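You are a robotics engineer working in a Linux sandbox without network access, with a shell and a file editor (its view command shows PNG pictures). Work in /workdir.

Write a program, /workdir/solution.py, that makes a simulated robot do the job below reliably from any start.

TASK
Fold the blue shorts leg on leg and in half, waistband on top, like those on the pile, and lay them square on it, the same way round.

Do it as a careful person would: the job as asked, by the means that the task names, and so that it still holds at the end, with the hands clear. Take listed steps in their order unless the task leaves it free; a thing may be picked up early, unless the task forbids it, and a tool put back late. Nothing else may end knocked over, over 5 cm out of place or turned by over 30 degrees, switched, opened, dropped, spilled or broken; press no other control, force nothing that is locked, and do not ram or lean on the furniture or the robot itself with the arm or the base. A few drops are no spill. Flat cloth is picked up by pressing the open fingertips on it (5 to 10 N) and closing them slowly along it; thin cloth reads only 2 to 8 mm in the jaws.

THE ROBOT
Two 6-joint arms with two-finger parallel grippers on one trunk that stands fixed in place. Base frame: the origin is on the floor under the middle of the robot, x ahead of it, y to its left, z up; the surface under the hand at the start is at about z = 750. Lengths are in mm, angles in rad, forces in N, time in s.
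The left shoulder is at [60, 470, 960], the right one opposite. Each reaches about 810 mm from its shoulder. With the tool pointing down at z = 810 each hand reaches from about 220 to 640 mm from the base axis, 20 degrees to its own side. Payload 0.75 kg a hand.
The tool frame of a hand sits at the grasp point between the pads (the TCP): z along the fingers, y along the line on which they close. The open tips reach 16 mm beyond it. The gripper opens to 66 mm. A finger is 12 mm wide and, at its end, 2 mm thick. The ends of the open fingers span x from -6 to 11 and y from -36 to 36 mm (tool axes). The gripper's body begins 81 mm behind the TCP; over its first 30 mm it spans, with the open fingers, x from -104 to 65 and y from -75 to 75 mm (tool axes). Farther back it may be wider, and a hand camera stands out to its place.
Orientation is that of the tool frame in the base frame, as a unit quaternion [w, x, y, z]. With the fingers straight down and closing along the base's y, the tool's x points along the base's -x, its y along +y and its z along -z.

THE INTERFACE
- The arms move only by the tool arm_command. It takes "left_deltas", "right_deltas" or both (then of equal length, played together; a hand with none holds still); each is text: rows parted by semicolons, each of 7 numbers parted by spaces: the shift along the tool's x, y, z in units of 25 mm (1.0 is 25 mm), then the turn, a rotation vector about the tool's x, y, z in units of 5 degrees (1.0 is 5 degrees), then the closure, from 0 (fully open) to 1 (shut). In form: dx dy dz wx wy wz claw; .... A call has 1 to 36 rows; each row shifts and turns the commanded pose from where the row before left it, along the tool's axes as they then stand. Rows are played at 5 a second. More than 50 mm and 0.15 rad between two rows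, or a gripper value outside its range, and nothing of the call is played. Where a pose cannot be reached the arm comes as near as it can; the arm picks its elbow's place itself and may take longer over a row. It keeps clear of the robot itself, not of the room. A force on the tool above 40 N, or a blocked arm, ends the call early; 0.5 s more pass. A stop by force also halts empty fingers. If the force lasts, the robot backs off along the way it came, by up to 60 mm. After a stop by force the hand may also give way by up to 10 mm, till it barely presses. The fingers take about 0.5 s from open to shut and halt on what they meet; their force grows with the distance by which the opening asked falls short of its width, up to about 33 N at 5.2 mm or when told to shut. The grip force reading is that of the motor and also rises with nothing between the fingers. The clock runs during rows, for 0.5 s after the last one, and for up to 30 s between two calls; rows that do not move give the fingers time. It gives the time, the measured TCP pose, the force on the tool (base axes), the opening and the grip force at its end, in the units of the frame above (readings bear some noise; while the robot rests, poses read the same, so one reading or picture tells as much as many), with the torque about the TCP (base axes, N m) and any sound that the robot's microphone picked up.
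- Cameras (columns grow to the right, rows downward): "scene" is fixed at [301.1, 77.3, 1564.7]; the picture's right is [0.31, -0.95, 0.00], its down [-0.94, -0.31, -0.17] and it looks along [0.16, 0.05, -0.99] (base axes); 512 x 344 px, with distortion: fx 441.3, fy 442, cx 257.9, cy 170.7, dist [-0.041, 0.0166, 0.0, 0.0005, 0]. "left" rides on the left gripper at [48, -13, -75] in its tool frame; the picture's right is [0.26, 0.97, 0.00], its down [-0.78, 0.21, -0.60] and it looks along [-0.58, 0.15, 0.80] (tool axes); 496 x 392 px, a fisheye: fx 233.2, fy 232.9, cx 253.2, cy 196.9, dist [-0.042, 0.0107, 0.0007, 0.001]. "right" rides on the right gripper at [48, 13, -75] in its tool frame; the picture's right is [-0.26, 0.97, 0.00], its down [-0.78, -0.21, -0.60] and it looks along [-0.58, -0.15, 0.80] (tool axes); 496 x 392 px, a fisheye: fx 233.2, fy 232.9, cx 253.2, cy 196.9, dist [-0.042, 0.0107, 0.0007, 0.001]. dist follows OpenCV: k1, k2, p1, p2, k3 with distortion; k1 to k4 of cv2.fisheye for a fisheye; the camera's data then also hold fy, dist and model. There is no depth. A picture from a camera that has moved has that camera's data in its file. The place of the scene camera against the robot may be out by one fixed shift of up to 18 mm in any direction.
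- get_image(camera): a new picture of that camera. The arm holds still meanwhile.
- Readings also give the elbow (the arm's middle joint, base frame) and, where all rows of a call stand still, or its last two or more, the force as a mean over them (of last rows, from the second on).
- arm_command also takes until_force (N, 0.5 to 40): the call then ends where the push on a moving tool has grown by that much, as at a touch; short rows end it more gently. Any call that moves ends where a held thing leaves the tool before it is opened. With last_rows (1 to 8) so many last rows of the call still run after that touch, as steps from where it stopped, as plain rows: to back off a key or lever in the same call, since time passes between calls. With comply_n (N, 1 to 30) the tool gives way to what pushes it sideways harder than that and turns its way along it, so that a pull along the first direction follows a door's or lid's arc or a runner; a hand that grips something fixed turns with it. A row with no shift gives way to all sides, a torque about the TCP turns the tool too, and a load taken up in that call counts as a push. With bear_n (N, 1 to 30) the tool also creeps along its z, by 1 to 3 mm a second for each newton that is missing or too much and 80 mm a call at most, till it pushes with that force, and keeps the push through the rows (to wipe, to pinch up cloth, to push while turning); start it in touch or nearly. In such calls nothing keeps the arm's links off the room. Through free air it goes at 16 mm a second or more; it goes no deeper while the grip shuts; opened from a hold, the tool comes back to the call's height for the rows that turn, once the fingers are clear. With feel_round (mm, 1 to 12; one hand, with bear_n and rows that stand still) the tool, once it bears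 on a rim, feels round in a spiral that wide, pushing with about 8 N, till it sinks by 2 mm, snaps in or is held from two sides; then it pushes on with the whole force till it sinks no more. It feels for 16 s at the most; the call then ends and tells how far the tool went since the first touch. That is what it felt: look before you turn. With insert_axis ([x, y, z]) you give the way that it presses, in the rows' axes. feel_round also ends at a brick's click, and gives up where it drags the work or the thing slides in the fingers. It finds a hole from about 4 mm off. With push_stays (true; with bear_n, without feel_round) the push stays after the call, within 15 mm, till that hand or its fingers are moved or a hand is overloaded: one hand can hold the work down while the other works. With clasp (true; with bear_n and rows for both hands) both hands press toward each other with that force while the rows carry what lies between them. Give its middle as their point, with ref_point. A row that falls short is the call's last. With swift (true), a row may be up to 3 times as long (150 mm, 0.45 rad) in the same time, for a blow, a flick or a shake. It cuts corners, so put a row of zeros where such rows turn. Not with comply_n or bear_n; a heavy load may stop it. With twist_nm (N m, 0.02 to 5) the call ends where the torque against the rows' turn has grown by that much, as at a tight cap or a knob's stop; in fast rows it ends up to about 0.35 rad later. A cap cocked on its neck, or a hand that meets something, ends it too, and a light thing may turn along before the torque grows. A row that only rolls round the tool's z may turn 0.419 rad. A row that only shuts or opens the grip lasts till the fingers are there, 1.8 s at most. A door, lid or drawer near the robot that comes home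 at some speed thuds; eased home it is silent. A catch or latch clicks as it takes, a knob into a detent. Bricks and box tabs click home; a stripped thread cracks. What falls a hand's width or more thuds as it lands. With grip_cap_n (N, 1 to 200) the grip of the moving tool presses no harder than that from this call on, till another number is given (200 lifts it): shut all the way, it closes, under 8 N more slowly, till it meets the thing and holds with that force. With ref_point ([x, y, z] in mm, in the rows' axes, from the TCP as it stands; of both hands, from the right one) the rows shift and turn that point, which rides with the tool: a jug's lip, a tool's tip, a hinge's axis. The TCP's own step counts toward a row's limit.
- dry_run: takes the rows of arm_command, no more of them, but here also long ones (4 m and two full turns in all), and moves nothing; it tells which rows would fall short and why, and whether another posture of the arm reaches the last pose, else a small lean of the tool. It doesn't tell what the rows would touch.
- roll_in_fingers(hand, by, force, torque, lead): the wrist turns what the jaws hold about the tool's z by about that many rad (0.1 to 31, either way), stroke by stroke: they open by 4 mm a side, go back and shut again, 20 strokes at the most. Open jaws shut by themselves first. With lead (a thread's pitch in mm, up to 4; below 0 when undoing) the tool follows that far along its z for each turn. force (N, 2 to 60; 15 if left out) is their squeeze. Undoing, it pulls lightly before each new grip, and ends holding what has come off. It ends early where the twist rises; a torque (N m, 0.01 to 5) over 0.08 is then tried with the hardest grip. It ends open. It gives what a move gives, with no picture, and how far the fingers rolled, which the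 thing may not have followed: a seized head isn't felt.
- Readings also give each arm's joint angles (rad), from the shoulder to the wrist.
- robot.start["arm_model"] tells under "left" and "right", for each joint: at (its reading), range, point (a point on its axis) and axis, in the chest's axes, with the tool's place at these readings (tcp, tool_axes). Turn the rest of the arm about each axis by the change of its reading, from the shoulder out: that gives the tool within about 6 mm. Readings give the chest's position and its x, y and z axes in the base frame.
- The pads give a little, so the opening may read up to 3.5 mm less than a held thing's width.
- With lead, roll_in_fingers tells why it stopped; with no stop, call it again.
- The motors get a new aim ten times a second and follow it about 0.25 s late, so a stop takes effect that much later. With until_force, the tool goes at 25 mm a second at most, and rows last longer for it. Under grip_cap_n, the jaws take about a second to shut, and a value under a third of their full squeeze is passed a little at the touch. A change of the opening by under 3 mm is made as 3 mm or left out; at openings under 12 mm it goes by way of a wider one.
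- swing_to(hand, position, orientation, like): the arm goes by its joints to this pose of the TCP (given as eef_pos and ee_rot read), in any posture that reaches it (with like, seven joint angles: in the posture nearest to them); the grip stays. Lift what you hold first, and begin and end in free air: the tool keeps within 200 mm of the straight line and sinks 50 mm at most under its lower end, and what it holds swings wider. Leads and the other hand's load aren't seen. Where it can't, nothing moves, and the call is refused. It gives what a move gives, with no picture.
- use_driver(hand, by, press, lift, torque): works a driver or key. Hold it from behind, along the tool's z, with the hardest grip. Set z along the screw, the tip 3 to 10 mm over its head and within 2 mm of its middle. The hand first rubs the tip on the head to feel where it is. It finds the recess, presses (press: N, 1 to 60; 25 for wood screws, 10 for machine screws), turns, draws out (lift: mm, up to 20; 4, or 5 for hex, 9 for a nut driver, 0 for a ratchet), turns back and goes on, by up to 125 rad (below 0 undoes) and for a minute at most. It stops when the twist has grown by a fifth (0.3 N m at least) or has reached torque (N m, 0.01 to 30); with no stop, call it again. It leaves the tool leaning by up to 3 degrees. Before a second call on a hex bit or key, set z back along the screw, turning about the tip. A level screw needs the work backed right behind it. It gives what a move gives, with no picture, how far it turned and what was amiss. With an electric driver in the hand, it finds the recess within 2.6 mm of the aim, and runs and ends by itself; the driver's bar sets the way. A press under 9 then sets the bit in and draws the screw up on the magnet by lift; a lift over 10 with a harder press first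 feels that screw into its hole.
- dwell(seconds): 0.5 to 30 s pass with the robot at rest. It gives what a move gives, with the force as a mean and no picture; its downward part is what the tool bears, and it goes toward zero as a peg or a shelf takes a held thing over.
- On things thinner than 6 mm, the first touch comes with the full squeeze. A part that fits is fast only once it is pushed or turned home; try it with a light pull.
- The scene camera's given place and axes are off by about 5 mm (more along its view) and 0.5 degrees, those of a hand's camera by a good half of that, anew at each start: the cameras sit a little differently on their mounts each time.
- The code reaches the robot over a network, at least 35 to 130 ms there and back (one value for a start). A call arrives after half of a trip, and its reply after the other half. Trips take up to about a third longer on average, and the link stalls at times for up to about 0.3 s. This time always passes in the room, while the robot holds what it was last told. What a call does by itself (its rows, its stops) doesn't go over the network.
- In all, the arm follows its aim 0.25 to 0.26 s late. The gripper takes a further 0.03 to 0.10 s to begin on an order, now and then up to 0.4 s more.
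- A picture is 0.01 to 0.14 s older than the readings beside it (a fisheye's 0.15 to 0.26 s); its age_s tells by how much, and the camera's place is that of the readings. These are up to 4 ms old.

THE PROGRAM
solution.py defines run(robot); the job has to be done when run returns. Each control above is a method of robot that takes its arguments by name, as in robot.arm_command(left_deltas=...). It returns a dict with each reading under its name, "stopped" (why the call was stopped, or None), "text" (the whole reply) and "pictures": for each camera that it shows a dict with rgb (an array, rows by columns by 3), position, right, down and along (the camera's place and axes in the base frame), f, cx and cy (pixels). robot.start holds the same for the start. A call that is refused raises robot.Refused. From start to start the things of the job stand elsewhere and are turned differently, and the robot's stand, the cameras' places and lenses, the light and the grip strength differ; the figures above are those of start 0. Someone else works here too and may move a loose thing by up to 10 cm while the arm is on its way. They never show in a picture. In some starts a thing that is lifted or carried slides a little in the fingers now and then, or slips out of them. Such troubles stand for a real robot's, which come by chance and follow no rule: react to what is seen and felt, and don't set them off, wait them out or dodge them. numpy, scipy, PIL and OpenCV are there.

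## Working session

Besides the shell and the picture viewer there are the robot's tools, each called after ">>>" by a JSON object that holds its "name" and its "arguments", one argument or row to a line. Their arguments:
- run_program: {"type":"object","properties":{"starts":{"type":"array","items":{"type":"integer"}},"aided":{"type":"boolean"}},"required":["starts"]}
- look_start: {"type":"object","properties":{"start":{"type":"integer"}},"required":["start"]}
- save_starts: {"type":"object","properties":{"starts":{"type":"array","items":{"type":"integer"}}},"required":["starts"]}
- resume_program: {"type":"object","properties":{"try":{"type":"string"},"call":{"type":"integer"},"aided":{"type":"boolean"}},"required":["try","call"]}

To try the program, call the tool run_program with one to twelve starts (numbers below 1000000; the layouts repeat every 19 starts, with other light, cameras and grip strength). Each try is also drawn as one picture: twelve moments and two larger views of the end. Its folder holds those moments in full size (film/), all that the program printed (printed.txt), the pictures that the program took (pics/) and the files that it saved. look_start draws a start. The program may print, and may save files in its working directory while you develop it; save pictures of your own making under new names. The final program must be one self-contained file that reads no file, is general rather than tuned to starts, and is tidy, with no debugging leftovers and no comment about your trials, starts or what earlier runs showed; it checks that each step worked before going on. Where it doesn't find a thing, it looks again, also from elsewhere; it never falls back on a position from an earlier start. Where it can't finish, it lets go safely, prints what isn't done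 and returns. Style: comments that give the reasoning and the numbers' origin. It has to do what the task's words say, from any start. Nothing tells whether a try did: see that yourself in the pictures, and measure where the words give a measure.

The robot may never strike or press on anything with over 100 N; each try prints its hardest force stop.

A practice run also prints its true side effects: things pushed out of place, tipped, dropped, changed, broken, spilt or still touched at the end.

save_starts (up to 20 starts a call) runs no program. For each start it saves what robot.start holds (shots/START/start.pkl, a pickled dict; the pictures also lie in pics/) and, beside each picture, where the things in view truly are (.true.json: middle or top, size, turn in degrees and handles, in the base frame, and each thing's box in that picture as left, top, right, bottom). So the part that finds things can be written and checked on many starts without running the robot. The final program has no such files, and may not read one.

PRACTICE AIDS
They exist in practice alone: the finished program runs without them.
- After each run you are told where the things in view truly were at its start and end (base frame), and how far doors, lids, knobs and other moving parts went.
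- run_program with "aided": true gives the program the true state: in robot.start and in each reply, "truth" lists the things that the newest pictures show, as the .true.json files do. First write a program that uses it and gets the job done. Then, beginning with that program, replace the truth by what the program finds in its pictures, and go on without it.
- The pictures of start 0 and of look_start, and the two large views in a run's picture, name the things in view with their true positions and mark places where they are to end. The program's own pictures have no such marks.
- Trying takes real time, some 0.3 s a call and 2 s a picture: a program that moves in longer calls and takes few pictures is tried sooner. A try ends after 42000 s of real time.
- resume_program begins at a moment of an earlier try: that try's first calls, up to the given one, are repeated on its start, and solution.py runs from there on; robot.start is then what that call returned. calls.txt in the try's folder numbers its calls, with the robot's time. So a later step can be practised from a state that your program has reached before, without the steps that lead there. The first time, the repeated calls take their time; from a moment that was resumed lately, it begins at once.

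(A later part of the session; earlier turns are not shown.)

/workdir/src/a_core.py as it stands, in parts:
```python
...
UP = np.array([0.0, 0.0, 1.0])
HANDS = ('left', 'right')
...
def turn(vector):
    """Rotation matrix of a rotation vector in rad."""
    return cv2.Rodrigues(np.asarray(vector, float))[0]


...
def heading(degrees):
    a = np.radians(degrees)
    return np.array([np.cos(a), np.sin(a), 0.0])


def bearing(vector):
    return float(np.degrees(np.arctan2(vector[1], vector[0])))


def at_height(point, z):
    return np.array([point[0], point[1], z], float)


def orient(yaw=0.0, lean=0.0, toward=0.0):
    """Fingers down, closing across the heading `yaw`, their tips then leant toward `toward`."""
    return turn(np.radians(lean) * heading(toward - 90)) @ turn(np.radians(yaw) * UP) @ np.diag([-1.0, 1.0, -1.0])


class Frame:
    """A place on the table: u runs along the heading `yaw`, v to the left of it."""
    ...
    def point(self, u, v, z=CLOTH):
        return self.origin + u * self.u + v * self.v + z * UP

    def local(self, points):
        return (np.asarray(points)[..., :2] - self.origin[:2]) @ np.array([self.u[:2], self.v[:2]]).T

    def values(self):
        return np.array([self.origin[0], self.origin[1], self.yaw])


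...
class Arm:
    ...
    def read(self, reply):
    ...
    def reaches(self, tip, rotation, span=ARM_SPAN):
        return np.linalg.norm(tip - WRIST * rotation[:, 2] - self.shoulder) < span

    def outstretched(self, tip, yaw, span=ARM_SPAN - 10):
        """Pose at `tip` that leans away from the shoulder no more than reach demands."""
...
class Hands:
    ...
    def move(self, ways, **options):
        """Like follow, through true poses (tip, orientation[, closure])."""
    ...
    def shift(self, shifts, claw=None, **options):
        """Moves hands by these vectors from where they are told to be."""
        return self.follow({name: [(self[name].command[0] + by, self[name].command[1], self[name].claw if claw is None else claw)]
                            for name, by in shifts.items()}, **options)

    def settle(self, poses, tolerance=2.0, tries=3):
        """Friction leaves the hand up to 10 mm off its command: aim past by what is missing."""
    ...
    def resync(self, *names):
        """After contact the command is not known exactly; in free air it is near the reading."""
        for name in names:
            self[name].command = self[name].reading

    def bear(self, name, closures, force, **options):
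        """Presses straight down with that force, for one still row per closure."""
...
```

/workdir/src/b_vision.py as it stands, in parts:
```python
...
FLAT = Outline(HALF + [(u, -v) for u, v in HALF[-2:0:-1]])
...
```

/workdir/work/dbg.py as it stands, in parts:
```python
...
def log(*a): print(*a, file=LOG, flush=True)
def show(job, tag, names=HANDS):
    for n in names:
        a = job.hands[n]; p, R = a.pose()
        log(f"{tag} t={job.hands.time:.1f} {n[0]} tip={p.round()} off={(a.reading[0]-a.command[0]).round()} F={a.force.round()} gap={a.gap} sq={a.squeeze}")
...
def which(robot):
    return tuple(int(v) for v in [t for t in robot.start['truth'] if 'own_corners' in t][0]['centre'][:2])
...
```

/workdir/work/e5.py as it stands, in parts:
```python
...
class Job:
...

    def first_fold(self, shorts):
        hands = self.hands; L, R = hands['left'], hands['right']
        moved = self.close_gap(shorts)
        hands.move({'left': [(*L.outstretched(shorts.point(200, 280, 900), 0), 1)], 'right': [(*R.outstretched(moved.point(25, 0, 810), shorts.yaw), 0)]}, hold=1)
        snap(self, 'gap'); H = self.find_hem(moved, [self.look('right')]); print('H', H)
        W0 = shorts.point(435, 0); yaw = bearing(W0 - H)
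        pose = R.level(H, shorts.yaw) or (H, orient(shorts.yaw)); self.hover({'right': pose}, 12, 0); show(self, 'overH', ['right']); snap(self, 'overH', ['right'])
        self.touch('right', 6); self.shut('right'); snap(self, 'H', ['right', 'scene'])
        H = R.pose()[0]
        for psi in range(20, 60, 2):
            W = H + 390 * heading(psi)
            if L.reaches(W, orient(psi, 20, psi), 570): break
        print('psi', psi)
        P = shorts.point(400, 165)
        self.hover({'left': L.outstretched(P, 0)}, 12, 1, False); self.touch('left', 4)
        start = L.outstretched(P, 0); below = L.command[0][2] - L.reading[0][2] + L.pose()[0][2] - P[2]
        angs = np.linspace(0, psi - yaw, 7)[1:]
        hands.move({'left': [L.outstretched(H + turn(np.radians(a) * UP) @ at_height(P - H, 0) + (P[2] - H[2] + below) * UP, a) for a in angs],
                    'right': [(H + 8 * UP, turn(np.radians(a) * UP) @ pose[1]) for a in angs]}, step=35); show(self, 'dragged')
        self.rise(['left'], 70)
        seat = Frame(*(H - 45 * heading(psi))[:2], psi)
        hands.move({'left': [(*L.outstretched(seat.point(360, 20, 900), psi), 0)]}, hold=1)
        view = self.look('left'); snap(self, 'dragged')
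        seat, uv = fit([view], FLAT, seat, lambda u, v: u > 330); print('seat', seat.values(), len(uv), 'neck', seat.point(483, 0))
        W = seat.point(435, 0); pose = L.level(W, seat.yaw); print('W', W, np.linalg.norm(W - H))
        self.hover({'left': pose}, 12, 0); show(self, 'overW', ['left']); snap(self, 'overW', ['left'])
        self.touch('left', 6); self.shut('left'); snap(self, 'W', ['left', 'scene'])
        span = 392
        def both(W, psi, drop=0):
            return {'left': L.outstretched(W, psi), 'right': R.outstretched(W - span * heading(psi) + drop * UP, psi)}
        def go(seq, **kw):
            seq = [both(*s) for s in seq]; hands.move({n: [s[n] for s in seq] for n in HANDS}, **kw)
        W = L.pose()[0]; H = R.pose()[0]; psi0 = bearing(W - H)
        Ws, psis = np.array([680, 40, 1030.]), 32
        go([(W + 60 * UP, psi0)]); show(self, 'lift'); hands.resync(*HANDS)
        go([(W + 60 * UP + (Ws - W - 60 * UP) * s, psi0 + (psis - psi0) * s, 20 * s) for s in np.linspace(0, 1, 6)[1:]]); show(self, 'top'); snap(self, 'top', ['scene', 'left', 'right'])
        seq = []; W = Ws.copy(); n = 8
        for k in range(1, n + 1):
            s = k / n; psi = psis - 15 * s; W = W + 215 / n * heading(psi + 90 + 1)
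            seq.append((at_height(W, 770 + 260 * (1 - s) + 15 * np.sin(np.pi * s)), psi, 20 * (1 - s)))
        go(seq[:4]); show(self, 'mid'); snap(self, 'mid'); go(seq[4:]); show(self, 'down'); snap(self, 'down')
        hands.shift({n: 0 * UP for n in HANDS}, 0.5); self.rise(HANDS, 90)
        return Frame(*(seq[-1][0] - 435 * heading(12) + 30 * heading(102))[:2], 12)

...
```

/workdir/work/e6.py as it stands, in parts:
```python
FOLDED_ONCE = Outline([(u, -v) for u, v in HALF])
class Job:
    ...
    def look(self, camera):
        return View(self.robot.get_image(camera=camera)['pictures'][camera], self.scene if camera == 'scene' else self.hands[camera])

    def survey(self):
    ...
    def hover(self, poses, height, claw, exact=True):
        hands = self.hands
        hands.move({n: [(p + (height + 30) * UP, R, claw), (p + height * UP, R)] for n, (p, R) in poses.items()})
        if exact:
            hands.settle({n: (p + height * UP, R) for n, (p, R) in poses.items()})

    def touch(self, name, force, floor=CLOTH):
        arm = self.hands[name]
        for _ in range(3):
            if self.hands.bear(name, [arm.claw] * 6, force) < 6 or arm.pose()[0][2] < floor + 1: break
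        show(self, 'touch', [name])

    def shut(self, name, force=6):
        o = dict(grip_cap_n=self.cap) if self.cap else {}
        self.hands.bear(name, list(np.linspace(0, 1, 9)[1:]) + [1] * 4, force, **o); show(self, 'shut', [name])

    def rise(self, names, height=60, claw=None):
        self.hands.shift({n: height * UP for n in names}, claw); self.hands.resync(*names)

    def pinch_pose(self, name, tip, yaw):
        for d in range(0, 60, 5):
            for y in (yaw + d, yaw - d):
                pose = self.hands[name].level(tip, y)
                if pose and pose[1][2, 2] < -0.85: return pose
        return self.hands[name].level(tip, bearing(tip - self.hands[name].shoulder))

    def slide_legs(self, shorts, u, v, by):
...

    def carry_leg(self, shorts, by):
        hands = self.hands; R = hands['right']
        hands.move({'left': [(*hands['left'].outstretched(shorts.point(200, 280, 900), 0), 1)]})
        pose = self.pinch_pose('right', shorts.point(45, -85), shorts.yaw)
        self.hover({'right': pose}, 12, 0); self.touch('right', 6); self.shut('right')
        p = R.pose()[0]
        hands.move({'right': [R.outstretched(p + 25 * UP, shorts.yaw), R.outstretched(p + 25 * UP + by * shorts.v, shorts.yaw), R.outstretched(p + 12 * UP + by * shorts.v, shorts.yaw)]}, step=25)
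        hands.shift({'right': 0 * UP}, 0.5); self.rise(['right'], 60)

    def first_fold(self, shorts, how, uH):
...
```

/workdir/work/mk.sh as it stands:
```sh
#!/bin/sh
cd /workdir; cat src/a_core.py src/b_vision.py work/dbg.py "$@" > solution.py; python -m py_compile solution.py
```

View /workdir/work/v.png

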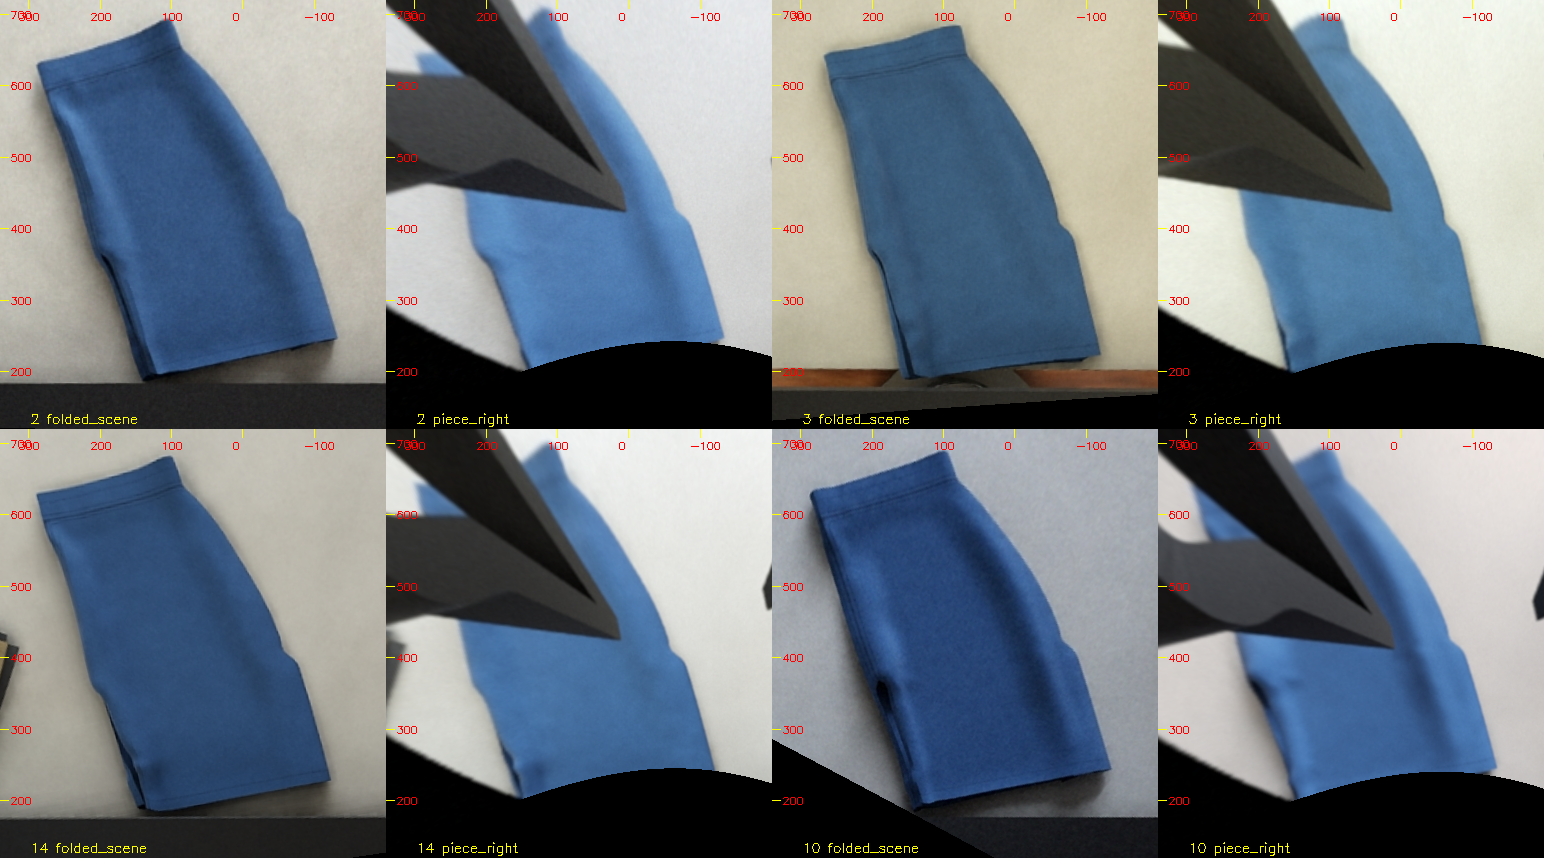

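```bash
cd /workdir; python - <<'E'
s=open('work/e6.py').read()
head=s[:s.index("    def shut(self, name")]
mid=s[s.index("    def rise(self"):s.index("    def carry_leg")]
new=head+'''    def shut(self, name, force=6):
        hands, arm, mode = self.hands, self.hands[name], self.p['grip']
        slow = list(np.linspace(0, 0.7, 7)[1:])
        if mode == 'fast': hands.bear(name, slow + [1] * 5, force)
        else:
            hands.bear(name, slow + [0.85, 1, 1, 1, 1], force); show(self, 'shut0', [name])
            if arm.squeeze < 18:
                if mode == 'again': hands.bear(name, [1 - (arm.gap + 5) / 66] * 2 + [1] * 4, force)
                else: hands.bear(name, [1] * 4, force, grip_cap_n=32)
        show(self, 'shut', [name])

'''+mid+'''    def first_fold(self, shorts):
        hands = self.hands; L, R = hands['left'], hands['right']; uH = 50
        self.slide_legs(shorts, 45, 150, 55)
        hands.move({'left': [(*L.outstretched(shorts.point(300, 280, 850), 0), 1)], 'right': [(*R.outstretched(shorts.point(25, 0, 830), shorts.yaw), 0)]}, hold=1)
        snap(self, 'gap', ['right']); H = shorts.point(uH, 0)
        W0 = shorts.point(435, 0); yaw = bearing(W0 - H)
        pose = self.pinch_pose('right', H, shorts.yaw); self.hover({'right': pose}, 12, 0)
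        self.touch('right', 6); self.shut('right'); snap(self, 'H', ['right'])
        H = R.pose()[0]
        for psi in range(20, 60, 2):
            W = H + (435 - uH) * heading(psi)
            if L.reaches(W, orient(psi, 20, psi), 570): break
        P = shorts.point(400, 165)
        self.hover({'left': L.outstretched(P, 0)}, 12, 1, False); self.touch('left', 4)
        below = L.command[0][2] - L.reading[0][2] + L.pose()[0][2] - P[2]
        angs = np.linspace(0, psi - yaw, 7)[1:]
        hands.move({'left': [L.outstretched(H + turn(np.radians(a) * UP) @ at_height(P - H, 0) + (P[2] - H[2] + below) * UP, a) for a in angs],
                    'right': [(H + 8 * UP, turn(np.radians(a) * UP) @ pose[1]) for a in angs]}, step=35); show(self, 'dragged')
        self.rise(['left'], 70)
        seat = Frame(*(H - uH * heading(psi))[:2], psi)
        hands.move({'left': [(*L.outstretched(seat.point(360, 20, 900), psi), 0)]}, hold=1)
        view = self.look('left'); snap(self, 'dragged', ['scene', 'left'])
        seat, uv = fit([view], FLAT, seat, lambda u, v: u > 330); log('seat', seat.values(), len(uv), 'neck', seat.point(483, 0))
        W = seat.point(435, 0); pose = self.pinch_pose('left', W, seat.yaw); log('W', W, np.linalg.norm(W - H))
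        self.hover({'left': pose}, 12, 0)
        self.touch('left', 6); self.shut('left'); snap(self, 'W', ['left'])
        span = 435 - uH - 4
        def both(W, psi, zH):
            H = at_height(W - np.sqrt(span ** 2 - (zH - W[2]) ** 2) * heading(psi), zH)
            return {'left': L.outstretched(W, psi, 590), 'right': R.outstretched(H, psi)}
        def go(seq, **kw):
            seq = [both(*s) for s in seq]; hands.move({n: [s[n] for s in seq] for n in HANDS}, **kw)
        W = L.pose()[0]; H = R.pose()[0]; psi0 = bearing(W - H)
        Ws, psis = np.array([680, 0, 1030.]), 47
        go([(W + 60 * UP, psi0, W[2] + 60)]); show(self, 'lift'); hands.resync(*HANDS)
        W = W + 60 * UP
        go([(W + (Ws - W) * s, psi0 + (psis - psi0) * s, W[2] + (1050 - W[2]) * s) for s in np.linspace(0, 1, 6)[1:]], hold=2); show(self, 'top'); snap(self, 'top', ['scene', 'left', 'right'])
        travel, speed = self.p['travel'], self.p['speed']; n = round(7 / speed); m = round(3 / speed)
        go([(at_height(Ws, 995), psis, 1008)], hold=1); show(self, 'low'); snap(self, 'low', ['scene'])
        seq = [(at_height(Ws + 30 * s * heading(130), 995 - 70 * s), psis - 15 * s, 1008 - 30 * s) for s in np.linspace(0, 1, m + 1)[1:]]
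        W = seq[-1][0]
        for a in np.linspace(0, 1, n + 1)[1:]:
            s = a + 0.16 * np.sin(np.pi * a); h = 1 - a + 0.16 * np.sin(np.pi * a)
            seq.append((at_height(W + (travel - 30) * s * heading(116), 768 + 157 * h), 32 - (13 if travel < 250 else 10) * s, 768 + 210 * h))
        go(seq, **(dict(step=140, swift=True) if speed > 1 else dict(step=48))); show(self, 'down'); snap(self, 'down')
        hands.shift({n: 0 * UP for n in HANDS}, 0.5); self.rise(HANDS, 90)
        psi = seq[-1][1] - 4
        return Frame(*(seq[-1][0] - 435 * heading(psi) + 33 * heading(psi + 90))[:2], psi)

    def find_piece(self, piece):
        hands = self.hands
        hands.move({n: [(*hands[n].outstretched(piece.point(200, v, 980), piece.yaw), 0)] for n, v in zip(HANDS, (60, -280))}, hold=1)
        views = [self.look(n) for n in HANDS]; snap(self, 'piece', ['left', 'right', 'scene'])
        piece = search(views, FOLDED_ONCE, piece, (60, 60, 15)); piece, uv = fit(views, FOLDED_ONCE, piece, lambda u, v: u > -100, 762)
        log('piece', piece.values(), len(uv), sum(v.edge_rays.shape[1] for v in views))
        return piece

    def shift_piece(self, piece, by):
        hands = self.hands; R = hands['right']
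        hands.move({'left': [([300, 450, 1000], orient(0), 0)]})
        self.hover({'right': R.outstretched(piece.point(245, -215), piece.yaw + 90)}, 20, 0, False); self.touch('right', 4, 762)
        hands.shift({'right': -by * piece.v}, step=20); self.rise(['right'], 90)
        return self.find_piece(Frame(*piece.point(0, -by)[:2], piece.yaw))

    def find_pile(self, pile):
        self.hands.move({'left': [(*self.hands['left'].outstretched(pile.point(-60, 0, 1030), 0), 0)]}, hold=1)
        snap(self, 'pile', ['left']); c, yaw = self.seen['folded beige shorts']
        return Frame(c[0], c[1], yaw + 90)

    def drag_pile(self, pile, goal, at, z, force):
        hands = self.hands; L = hands['left']
        self.hover({'left': L.outstretched(pile.point(*at, z), pile.yaw)}, 15, 0, False); self.touch('left', force, z)
        p = L.pose()[0]; uv = pile.local(p)
        way = [L.outstretched(Frame(*(pile.values() + (goal.values() - pile.values()) * s)).point(*uv, p[2] - 1.2 * force), pile.yaw + (goal.yaw - pile.yaw) * s) for s in np.linspace(0, 1, 5)[1:]]
        hands.move({'left': way}, step=25); show(self, 'pulled', ['left']); self.rise(['left'], 80); log('goal', goal.values())
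        return self.find_pile(goal)

    def push_pile(self, pile, goal):
        hands = self.hands; L = hands['left']
        def pose(f, v, z): return f.point(0, v, z), orient(f.yaw - 90, 10, f.yaw + 90)
        self.hover({'left': pose(pile, -195, 757)}, 30, 0, False); hands.move({'left': [pose(pile, -195, 765)]}); hands.settle({'left': pose(pile, -195, 757)}); show(self, 'beside', ['left'])
        hands.move({'left': [pose(Frame(*(pile.values() + (goal.values() - pile.values()) * s)), -160, 757) for s in np.linspace(0, 1, 5)]}, step=22); show(self, 'pushed', ['left'])
        hands.shift({'left': -30 * goal.v}); self.rise(['left'], 100); log('goal', goal.values())
        return self.find_pile(goal)

    def second_fold(self, piece, pile):
        hands = self.hands; L, R = hands['left'], hands['right']; p = self.p
        a = piece.yaw; out = {'left': 1, 'right': -1}; lean = {'left': 25, 'right': p['lean']}
        tips = {'left': piece.point(207, -p['inset'] - 3, 760), 'right': piece.point(207, -288 + p['inset'], 760)}
        def pose(n, tip, psi, pitch=0, most=85):
            for more in range(0, 40, 3):
                for q in range(int(pitch), most + 1, 3):
                    Q = turn(np.radians(q) * heading(psi - 90)) @ orient(psi - 90 * out[n], lean[n] + more, psi - 90 * out[n])
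                    if hands[n].reaches(tip, Q, 590): return tip, Q
                if n == 'right' and most and more >= 9: return None
        self.hover({n: pose(n, tips[n], a, 0, 0) for n in HANDS}, 14, 0); show(self, 'overP'); snap(self, 'overP', ['scene', 'left', 'right'])
        for n in HANDS:
            self.touch(n, 6, 760); self.shut(n)
        snap(self, 'gripped', ['scene', 'left', 'right'])
        tips = {n: hands[n].pose()[0] for n in HANDS}; span = np.linalg.norm(tips['left'] - tips['right']); log('span', span)
        def both(left, psi, tilt, pitch):
            for back in range(0, 300, 5):
                l = left - back * heading(psi + 90); r = l - np.sqrt(span ** 2 - tilt ** 2) * heading(psi + 90) - tilt * UP
                poses = {'left': pose('left', l, psi, pitch), 'right': pose('right', r, psi, pitch)}
                if poses['right']:
                    if back: log('back', back)
                    return poses
        def go(seq, **kw):
            seq = [both(*s) for s in seq]; hands.move({n: [s[n] for s in seq] for n in HANDS}, **kw)
        l = tips['left']; tilt = p['tilt']
        go([(l + 60 * UP, a, 0, 0)]); hands.resync(*HANDS); show(self, 'lift2'); snap(self, 'lift2', ['scene', 'left', 'right'])
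        v = 158 - p['inset'] - 3; start = pile.point(139 + 50, v, 1035)
        mid = at_height(l + 0.5 * (start - l)[0] * heading(0), 1035)
        go([(at_height(l, 940), a, tilt / 2, 10), (mid, (a + pile.yaw) / 2, tilt, 25), (start, pile.yaw, tilt, 40)], hold=2); show(self, 'top2'); snap(self, 'top2', ['scene', 'left', 'right'])
        go([(pile.point(139 + 35, v, 965 + tilt), pile.yaw, tilt, 40)], hold=1); snap(self, 'low2', ['scene'])
        seq = []
        for t in np.linspace(0, 1, round(8 / p['speed']) + 1)[1:]:
            s = t + 0.13 * np.sin(np.pi * t); h = 1 - t + 0.2 * np.sin(np.pi * t)
            seq.append((pile.point(174 - (174 + 139 - 28) * s, v, 802 + (163 + tilt) * h), pile.yaw, tilt * h, 40 - 15 * t))
        go(seq, **(dict(step=140, swift=True) if p['speed'] > 1 else dict(step=48))); show(self, 'down2')
        hands.settle(both(*seq[-1]), 4, 1); show(self, 'down2'); snap(self, 'down2', ['scene'])
        hands.shift({n: 0 * UP for n in HANDS}, 0.65); hands.shift({n: -60 * hands[n].command[1][:, 2] for n in HANDS}, step=25); self.rise(HANDS, 70)
        hands.move({'right': [([300, -200, 1030], orient(30, 15, 30), 0)]}); snap(self, 'laid', ['scene'])

def run(robot):
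    job = Job(robot); c = which(robot); job.p = p = dict(zip('grip speed travel shift lean inset tilt back'.split(), PLAN[c])); log(p)
    shorts = job.survey()
    piece = job.find_piece(job.first_fold(shorts))
    if p['shift']: piece = job.shift_piece(piece, p['shift'])
    job.hands.move({'right': [([330, -300, 1000], orient(0), 0)]})
    home = job.find_pile(Frame(400, shorts.origin[1] + 560, 0))
    outline = np.array([piece.point(u, 0) for u in range(0, 480, 10)]); h = float(np.clip(home.yaw, -8, 5))
    for y in range(220, 600, 5):
        goal = Frame(375, y, h)
        if not (np.abs(goal.local(outline)) < [139 + 25, 158 + 25]).all(1).any(): break
    pile = job.drag_pile(home, goal, (0, -100), 782, 6)
    if np.linalg.norm(pile.origin - goal.origin) > 20: pile = job.drag_pile(pile, Frame(*goal.origin[:2], pile.yaw), (0, -30), 782, 6)
    piece = job.find_piece(piece)
    job.second_fold(piece, pile)
    pile = job.find_pile(pile)
    if p['back'] == 'push': job.push_pile(pile, home)
    else: job.drag_pile(pile, home, (0, 60), 800, 8)
    snap(job, 'end', ['left', 'scene'])

PLAN = {(462, 64): ('fast', 1, 220, 0, 45, 20, 0, 'push'), (498, 135): ('again', 1.7, 220, 0, 45, 20, 30, 'top'), (452, 56): ('cap', 1, 290, 150, 45, 20, 30, 'push'),
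        (431, 17): ('fast', 1.7, 290, 150, 45, 15, 0, 'top'), (449, -97): ('again', 1, 220, 120, 45, 15, 30, 'top'), (432, 2): ('cap', 1.7, 220, 120, 35, 20, 30, 'push'),
        (469, -14): ('fast', 1, 290, 180, 35, 25, 45, 'top'), (448, -65): ('again', 1.7, 290, 180, 45, 25, 0, 'push'), (448, 85): ('again', 1, 220, 100, 45, 20, 45, 'push'),
        (471, -11): ('fast', 1.7, 220, 0, 45, 25, 30, 'top')}
'''
open('work/e7.py','w').write(new)
E
cat > work/fk.sh <<'E'
#!/bin/sh
cd /tmp/f; for s in "$@"; do echo == $s; timeout 300 python /workdir/work/fake.py $s "
def fit(views,o,f,k,z=754): return f,np.zeros((0,2))
_s=search
def search(v,o,a,s): return _s(v,o,a,s) if o is FLAT else a
_fp=Job.find_pile
def fp(self,p):
    self.seen={'folded beige shorts':([p.origin[0],p.origin[1]],p.yaw-90)}
    return _fp(self,p)
Job.find_pile=fp
def snap(*a): pass
" 2>&1 | tail -${N:-8}; grep -E "^(back|goal)" log.txt | tr '\n' ' '; echo; done
E
chmod +x work/fk.sh; work/mk.sh work/e7.py; work/fk.sh 2 3 7 8 14 16 11
```

```text
== 2
   !! short right 0 jump 1.44 [ 561.  126. 1034.] [ 0.9  1.   0.7  1.5 -0.1 -3. ]
   !! short right 0 jump 0.49 [547. 146. 963.] [ 0.9  1.1  0.7  0.8 -0.2 -2.3]
   !! short right 14 jump 0.26 [268. 262. 807.] [ 1.3  1.2  0.7  2.6 -0.2 -3. ]
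   !! short right 14 jump 0.0 [268. 262. 807.] [ 1.3  1.2  0.7  2.6 -0.2 -3. ]
   !! short right 0 jump 0.47 [250. 213. 836.] [ 1.3  0.9  1.2  1.5 -0.1 -2. ]
   !! short right 0 jump 0.53 [250. 213. 906.] [ 1.3  0.8  1.1  2.4 -0.2 -3. ]
goal [375. 400.   0.] back 145 back 125 back 90 back 60 back 40 back 30 back 20 back 15 back 15 back 15 back 15 goal [400.  636.1   0. ] 
== 3
  File "solution.py", line 483, in play
    s = _play(self, paths, **o)
  File "solution.py", line 190, in play
    reply = self.robot.arm_command(**texts, **options)
  File "/workdir/work/fake.py", line 16, in arm_command
    assert np.linalg.norm(r[:3])*25<=50 and np.radians(np.linalg.norm(r[3:6])*5)<=0.15 and 0<=r[6]<=1,r
           ^^^^^^^^^^^^^^^^^^^^^^^^^^^^^^^^^^^^^^^^^^^^^^^^^^^^^^^^^^^^^^^^^^^^^^^^^^^^^^^^^^^^^^^^^^
AssertionError: [0.2226, 1.1456, 2.1722, -1.0932, 0.8856, 0.382, 1.0]

== 7
   !! short right 7 jump 1.16 [550. 139. 993.] [ 0.9  1.   0.7  1.  -0.2 -2.5]
   !! short right 2 jump 0.63 [256. 185. 802.] [ 1.3  0.9  1.2  2.6 -0.2 -3. ]
goal [375. 315.   0.] back 55 back 40 back 5 goal [400.  607.1   0. ] 
== 8
  File "solution.py", line 483, in play
    s = _play(self, paths, **o)
  File "solution.py", line 190, in play
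    reply = self.robot.arm_command(**texts, **options)
  File "/workdir/work/fake.py", line 16, in arm_command
    assert np.linalg.norm(r[:3])*25<=50 and np.radians(np.linalg.norm(r[3:6])*5)<=0.15 and 0<=r[6]<=1,r
           ^^^^^^^^^^^^^^^^^^^^^^^^^^^^^^^^^^^^^^^^^^^^^^^^^^^^^^^^^^^^^^^^^^^^^^^^^^^^^^^^^^^^^^^^^^
AssertionError: [0.156, 2.2222, 1.6432, -1.0991, 0.8658, 0.4014, 1.0]

== 14
   !! short left 4 jump 0.25 [ 675.    3. 1027.] [0.7 1.1 0.2 0.  0.7 1.4]
   !! short right 8 jump 1.18 [543. 143. 992.] [ 0.9  1.   0.7  1.  -0.2 -2.5]
   !! short right 6 jump 0.78 [249. 149. 802.] [ 1.3  0.8  1.4  2.1 -0.1 -2.6]
   !! short right 0 jump 0.56 [231. 107. 912.] [ 1.3  0.5  1.6  2.6 -0.2 -3. ]
goal [375. 280.   0.] back 15 goal [400.  454.2   0. ] 
== 16
goal [375. 280.   0.] back 30 back 15 goal [400.  544.2   0. ] 
== 11
  File "solution.py", line 483, in play
    s = _play(self, paths, **o)
  File "solution.py", line 190, in play
    reply = self.robot.arm_command(**texts, **options)
  File "/workdir/work/fake.py", line 16, in arm_command
    assert np.linalg.norm(r[:3])*25<=50 and np.radians(np.linalg.norm(r[3:6])*5)<=0.15 and 0<=r[6]<=1,r
           ^^^^^^^^^^^^^^^^^^^^^^^^^^^^^^^^^^^^^^^^^^^^^^^^^^^^^^^^^^^^^^^^^^^^^^^^^^^^^^^^^^^^^^^^^^
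AssertionError: [0.1063, 2.2381, 1.6366, -1.1316, 0.8268, 0.411, 1.0]
```

```bash
cd /workdir; cat src/a_core.py
```

```text
import cv2
import numpy as np
from scipy.ndimage import distance_transform_edt, map_coordinates
from scipy.optimize import least_squares
from scipy.spatial.transform import Rotation

TABLE = 750.0        # height of the table top
CLOTH = 754.0        # height at which the outline of flat cloth shows
TIP = 16.0           # the fingertips reach this far beyond the TCP
WRIST = 216.0        # fingertips to wrist centre
ARM_SPAN = 585.0     # shoulder to wrist centre: 606 when stretched, less a margin
UP = np.array([0.0, 0.0, 1.0])
HANDS = ('left', 'right')


class Trouble(Exception):
    """A step did not work."""


# ---------------------------------------------------------------- geometry

def turn(vector):
    """Rotation matrix of a rotation vector in rad."""
    return cv2.Rodrigues(np.asarray(vector, float))[0]


def turn_between(a, b):
    """Rotation vector, in the axes of a, that takes orientation a to b."""
    return Rotation.from_matrix(a.T @ b).as_rotvec()


def heading(degrees):
    a = np.radians(degrees)
    return np.array([np.cos(a), np.sin(a), 0.0])


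def bearing(vector):
    return float(np.degrees(np.arctan2(vector[1], vector[0])))


def at_height(point, z):
    return np.array([point[0], point[1], z], float)


def orient(yaw=0.0, lean=0.0, toward=0.0):
    """Fingers down, closing across the heading `yaw`, their tips then leant toward `toward`."""
    return turn(np.radians(lean) * heading(toward - 90)) @ turn(np.radians(yaw) * UP) @ np.diag([-1.0, 1.0, -1.0])


class Frame:
    """A place on the table: u runs along the heading `yaw`, v to the left of it."""

    def __init__(self, x, y, yaw):
        self.origin, self.yaw = np.array([x, y, 0.0]), float(yaw)
        self.u, self.v = heading(yaw), heading(yaw + 90)

    def point(self, u, v, z=CLOTH):
        return self.origin + u * self.u + v * self.v + z * UP

    def local(self, points):
        return (np.asarray(points)[..., :2] - self.origin[:2]) @ np.array([self.u[:2], self.v[:2]]).T

    def values(self):
        return np.array([self.origin[0], self.origin[1], self.yaw])


# -------------------------------------------------------------------- arms

class Arm:
    """Kinematics of one arm, and the difference between its readings and where it truly is.

    That difference is modelled as six joint offsets (degrees) and one shift (mm), which are
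    measured at every start. Poses are pairs (point between the fingertips, orientation).
    """
    JOINTS = [0, 1, 3, 4, 5, 6]   # the third of the seven listed joints is fixed

    def __init__(self, name, start):
        model = start['arm_model'][name]
        chest, axes = np.array(start['chest position']), np.array(start['chest axes'])
        self.name = name
        self.points = chest + np.array(model['point'])[self.JOINTS] @ axes
        self.axes = np.array(model['axis'])[self.JOINTS] @ axes
        self.tool = (np.array(model['tool_axes']) @ axes).T
        self.tip = chest + np.array(model['tcp']) @ axes + TIP * self.tool[:, 2]
        self.zero = np.array(model['at'])[self.JOINTS]
        self.limits = np.array(model['range'])[self.JOINTS].T
        self.shoulder = self.points[1]
        self.offsets = np.zeros(9)
        self.read(start)
        self.command = self.reading
        self.claw = float(np.clip(1 - self.gap / 66, 0, 1))

    def read(self, reply):
        w, x, y, z = reply[self.name + '_ee_rot']
        rotation = Rotation.from_quat([x, y, z, w]).as_matrix()
        self.reading = (np.array(reply[self.name + '_eef_pos']) + TIP * rotation[:, 2], rotation)
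        self.joints = np.array(reply[self.name + '_joint angles'])[self.JOINTS]
        self.gap = reply[self.name + '_finger_gap']
        self.squeeze = reply[self.name + '_finger_force']
        self.force = np.array(reply[self.name + '_ft_force'])
        self.torque = np.array(reply[self.name + '_ft_torque'])

    def chain(self, joints):
        """Fingertip pose and its Jacobian (per rad) at these joint angles."""
        points, axes = np.vstack([self.points, self.tip]), np.vstack([self.axes, self.tool.T])
        for i, angle in enumerate(joints - self.zero):
            rotation = turn(axes[i] / np.linalg.norm(axes[i]) * angle)
            points[i + 1:] = points[i] + (points[i + 1:] - points[i]) @ rotation.T
            axes[i + 1:] = axes[i + 1:] @ rotation.T
        return points[6], axes[6:].T, np.vstack([np.cross(axes[:6], points[6] - points[:6]).T, axes[:6].T])

    def solve(self, pose, joints):
        """Joint angles for a pose, by damped Newton steps from `joints`."""
        weight = np.array([1, 1, 1, 300, 300, 300])
        for _ in range(40):
            tip, rotation, jacobian = self.chain(joints)
            miss = np.r_[pose[0] - tip, rotation @ turn_between(rotation, pose[1])] * weight
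            jacobian = jacobian * weight[:, None]
            step = np.linalg.solve(jacobian.T @ jacobian + 400 * np.eye(6), jacobian.T @ miss)
            joints = np.clip(joints + step / max(1, np.abs(step).max() / 0.3), *self.limits)
            if np.abs(step).max() < 0.003:
                break
        return joints

    def sensitivity(self, joints):
        """How the nine offsets shift (mm) and turn (degrees) the fingertips."""
        jacobian = self.chain(joints)[2]
        jacobian[:3] *= np.pi / 180
        return np.c_[jacobian, np.eye(6)[:, :3]]

    def pose(self):
        """Where the hand truly is."""
        error = self.sensitivity(self.joints) @ self.offsets
        return self.reading[0] + error[:3], turn(np.radians(error[3:])) @ self.reading[1]

    def as_read(self, pose, joints):
        """The reading, and the joint angles, at which the hand truly has this pose."""
        reading = pose
        for _ in range(2):
            joints = self.solve(reading, joints)
            error = self.sensitivity(joints) @ self.offsets
            reading = (pose[0] - error[:3], turn(-np.radians(error[3:])) @ pose[1])
        return reading, joints

    def reaches(self, tip, rotation, span=ARM_SPAN):
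        return np.linalg.norm(tip - WRIST * rotation[:, 2] - self.shoulder) < span

    def outstretched(self, tip, yaw, span=ARM_SPAN - 10):
        """Pose at `tip` that leans away from the shoulder no more than reach demands."""
        tip = np.asarray(tip, float)
        for lean in range(0, 66):
            rotation = orient(yaw, lean, bearing(tip - self.shoulder))
            if self.reaches(tip, rotation, span):
                break
        return tip, rotation

    def level(self, tip, yaw):
        """Pose at `tip` with both fingertips at one height, or None where there is none."""
        toward = yaw if heading(yaw) @ (tip - self.shoulder) > 0 else yaw + 180
        for lean in range(0, 42, 2):
            rotation = orient(yaw, lean, toward)
            if self.reaches(tip, rotation):
                return np.asarray(tip, float), rotation
        return None


class Hands:
    """Moves the two arms through true poses."""

    def __init__(self, robot):
        self.robot = robot
        self.arms = {name: Arm(name, robot.start) for name in HANDS}
        self.time = robot.start['t']

    def __getitem__(self, name):
        return self.arms[name]

    def play(self, paths, **options):
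        """Plays rows (tip, orientation, closure) given as readings; tells why it stopped, if so."""
        for first in range(0, len(next(iter(paths.values()))), 36):
            texts = {}
            for name, path in paths.items():
                arm, rows = self[name], []
                for tip, rotation, arm.claw in path[first:first + 36]:
                    old_tip, old = arm.command
                    shift = old.T @ (tip - old_tip - TIP * (rotation - old)[:, 2]) / 25
                    rows.append(' '.join('%.4f' % v for v in (*shift, *np.degrees(turn_between(old, rotation)) / 5, arm.claw)))
                    arm.command = (tip, rotation)
                texts[name + '_deltas'] = '; '.join(rows)
            reply = self.robot.arm_command(**texts, **options)
            self.time = reply['t']
            for arm in self.arms.values():
                arm.read(reply)
            if reply['stopped']:
                for name in paths:
                    self[name].command = self[name].reading
                return reply['stopped']
        return None

    def follow(self, ways, step=44.0, hold=0, **options):
        """Straight moves through waypoints given as readings; the hands pass theirs together."""
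        last = {name: (*self[name].command, self[name].claw) for name in ways}
        paths = {name: [] for name in ways}
        for goals in zip(*ways.values()):
            spins = [turn_between(last[name][1], goal[1]) for name, goal in zip(ways, goals)]
            # Rows may be 50 mm and 0.15 rad long.
            rows = max(max(np.linalg.norm(goal[0] - last[name][0]) / step, np.linalg.norm(spin) / 0.14)
                       for name, goal, spin in zip(ways, goals, spins))
            rows = max(1, int(np.ceil(rows)))
            for name, goal, spin in zip(ways, goals, spins):
                tip, rotation, claw = last[name]
                last[name] = (goal[0], goal[1], goal[2] if len(goal) > 2 else claw)
                paths[name] += [(tip + (goal[0] - tip) * s, rotation @ turn(spin * s), claw + (last[name][2] - claw) * s)
                                for s in np.arange(1, rows + 1) / rows]
        return self.play({name: path + path[-1:] * hold for name, path in paths.items()}, **options)

    def move(self, ways, **options):
        """Like follow, through true poses (tip, orientation[, closure])."""
        readings = {}
        for name, way in ways.items():
            joints, readings[name] = self[name].joints, []
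            for goal in way:
                reading, joints = self[name].as_read(goal[:2], joints)
                readings[name].append((*reading, *goal[2:]))
        return self.follow(readings, **options)

    def shift(self, shifts, claw=None, **options):
        """Moves hands by these vectors from where they are told to be."""
        return self.follow({name: [(self[name].command[0] + by, self[name].command[1], self[name].claw if claw is None else claw)]
                            for name, by in shifts.items()}, **options)

    def settle(self, poses, tolerance=2.0, tries=3):
        """Friction leaves the hand up to 10 mm off its command: aim past by what is missing."""
        for _ in range(tries):
            ways = {}
            for name, (tip, rotation) in poses.items():
                arm = self[name]
                now = arm.pose()
                miss, spin = tip - now[0], turn_between(now[1], rotation)
                if np.linalg.norm(miss * [1, 1, 0.5]) > tolerance or np.linalg.norm(spin) > 0.02:
                    ways[name] = [(arm.command[0] + miss * min(1, 25 / np.linalg.norm(miss)), arm.command[1] @ turn(spin))]
            if not ways:
                return
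            self.follow(ways)

    def resync(self, *names):
        """After contact the command is not known exactly; in free air it is near the reading."""
        for name in names:
            self[name].command = self[name].reading

    def bear(self, name, closures, force, **options):
        """Presses straight down with that force, for one still row per closure."""
        arm = self[name]
        before = arm.reading[0]
        self.play({name: [(*arm.command, closure) for closure in closures]},
                  bear_n=force, insert_axis=[float(v) for v in arm.command[1].T @ -UP], **options)
        # The soft arm presses with its command about 1.2 mm per newton below the hand.
        arm.command = (at_height(arm.command[0], arm.reading[0][2] - 1.2 * force), arm.command[1])
        return before[2] - arm.reading[0][2]
```

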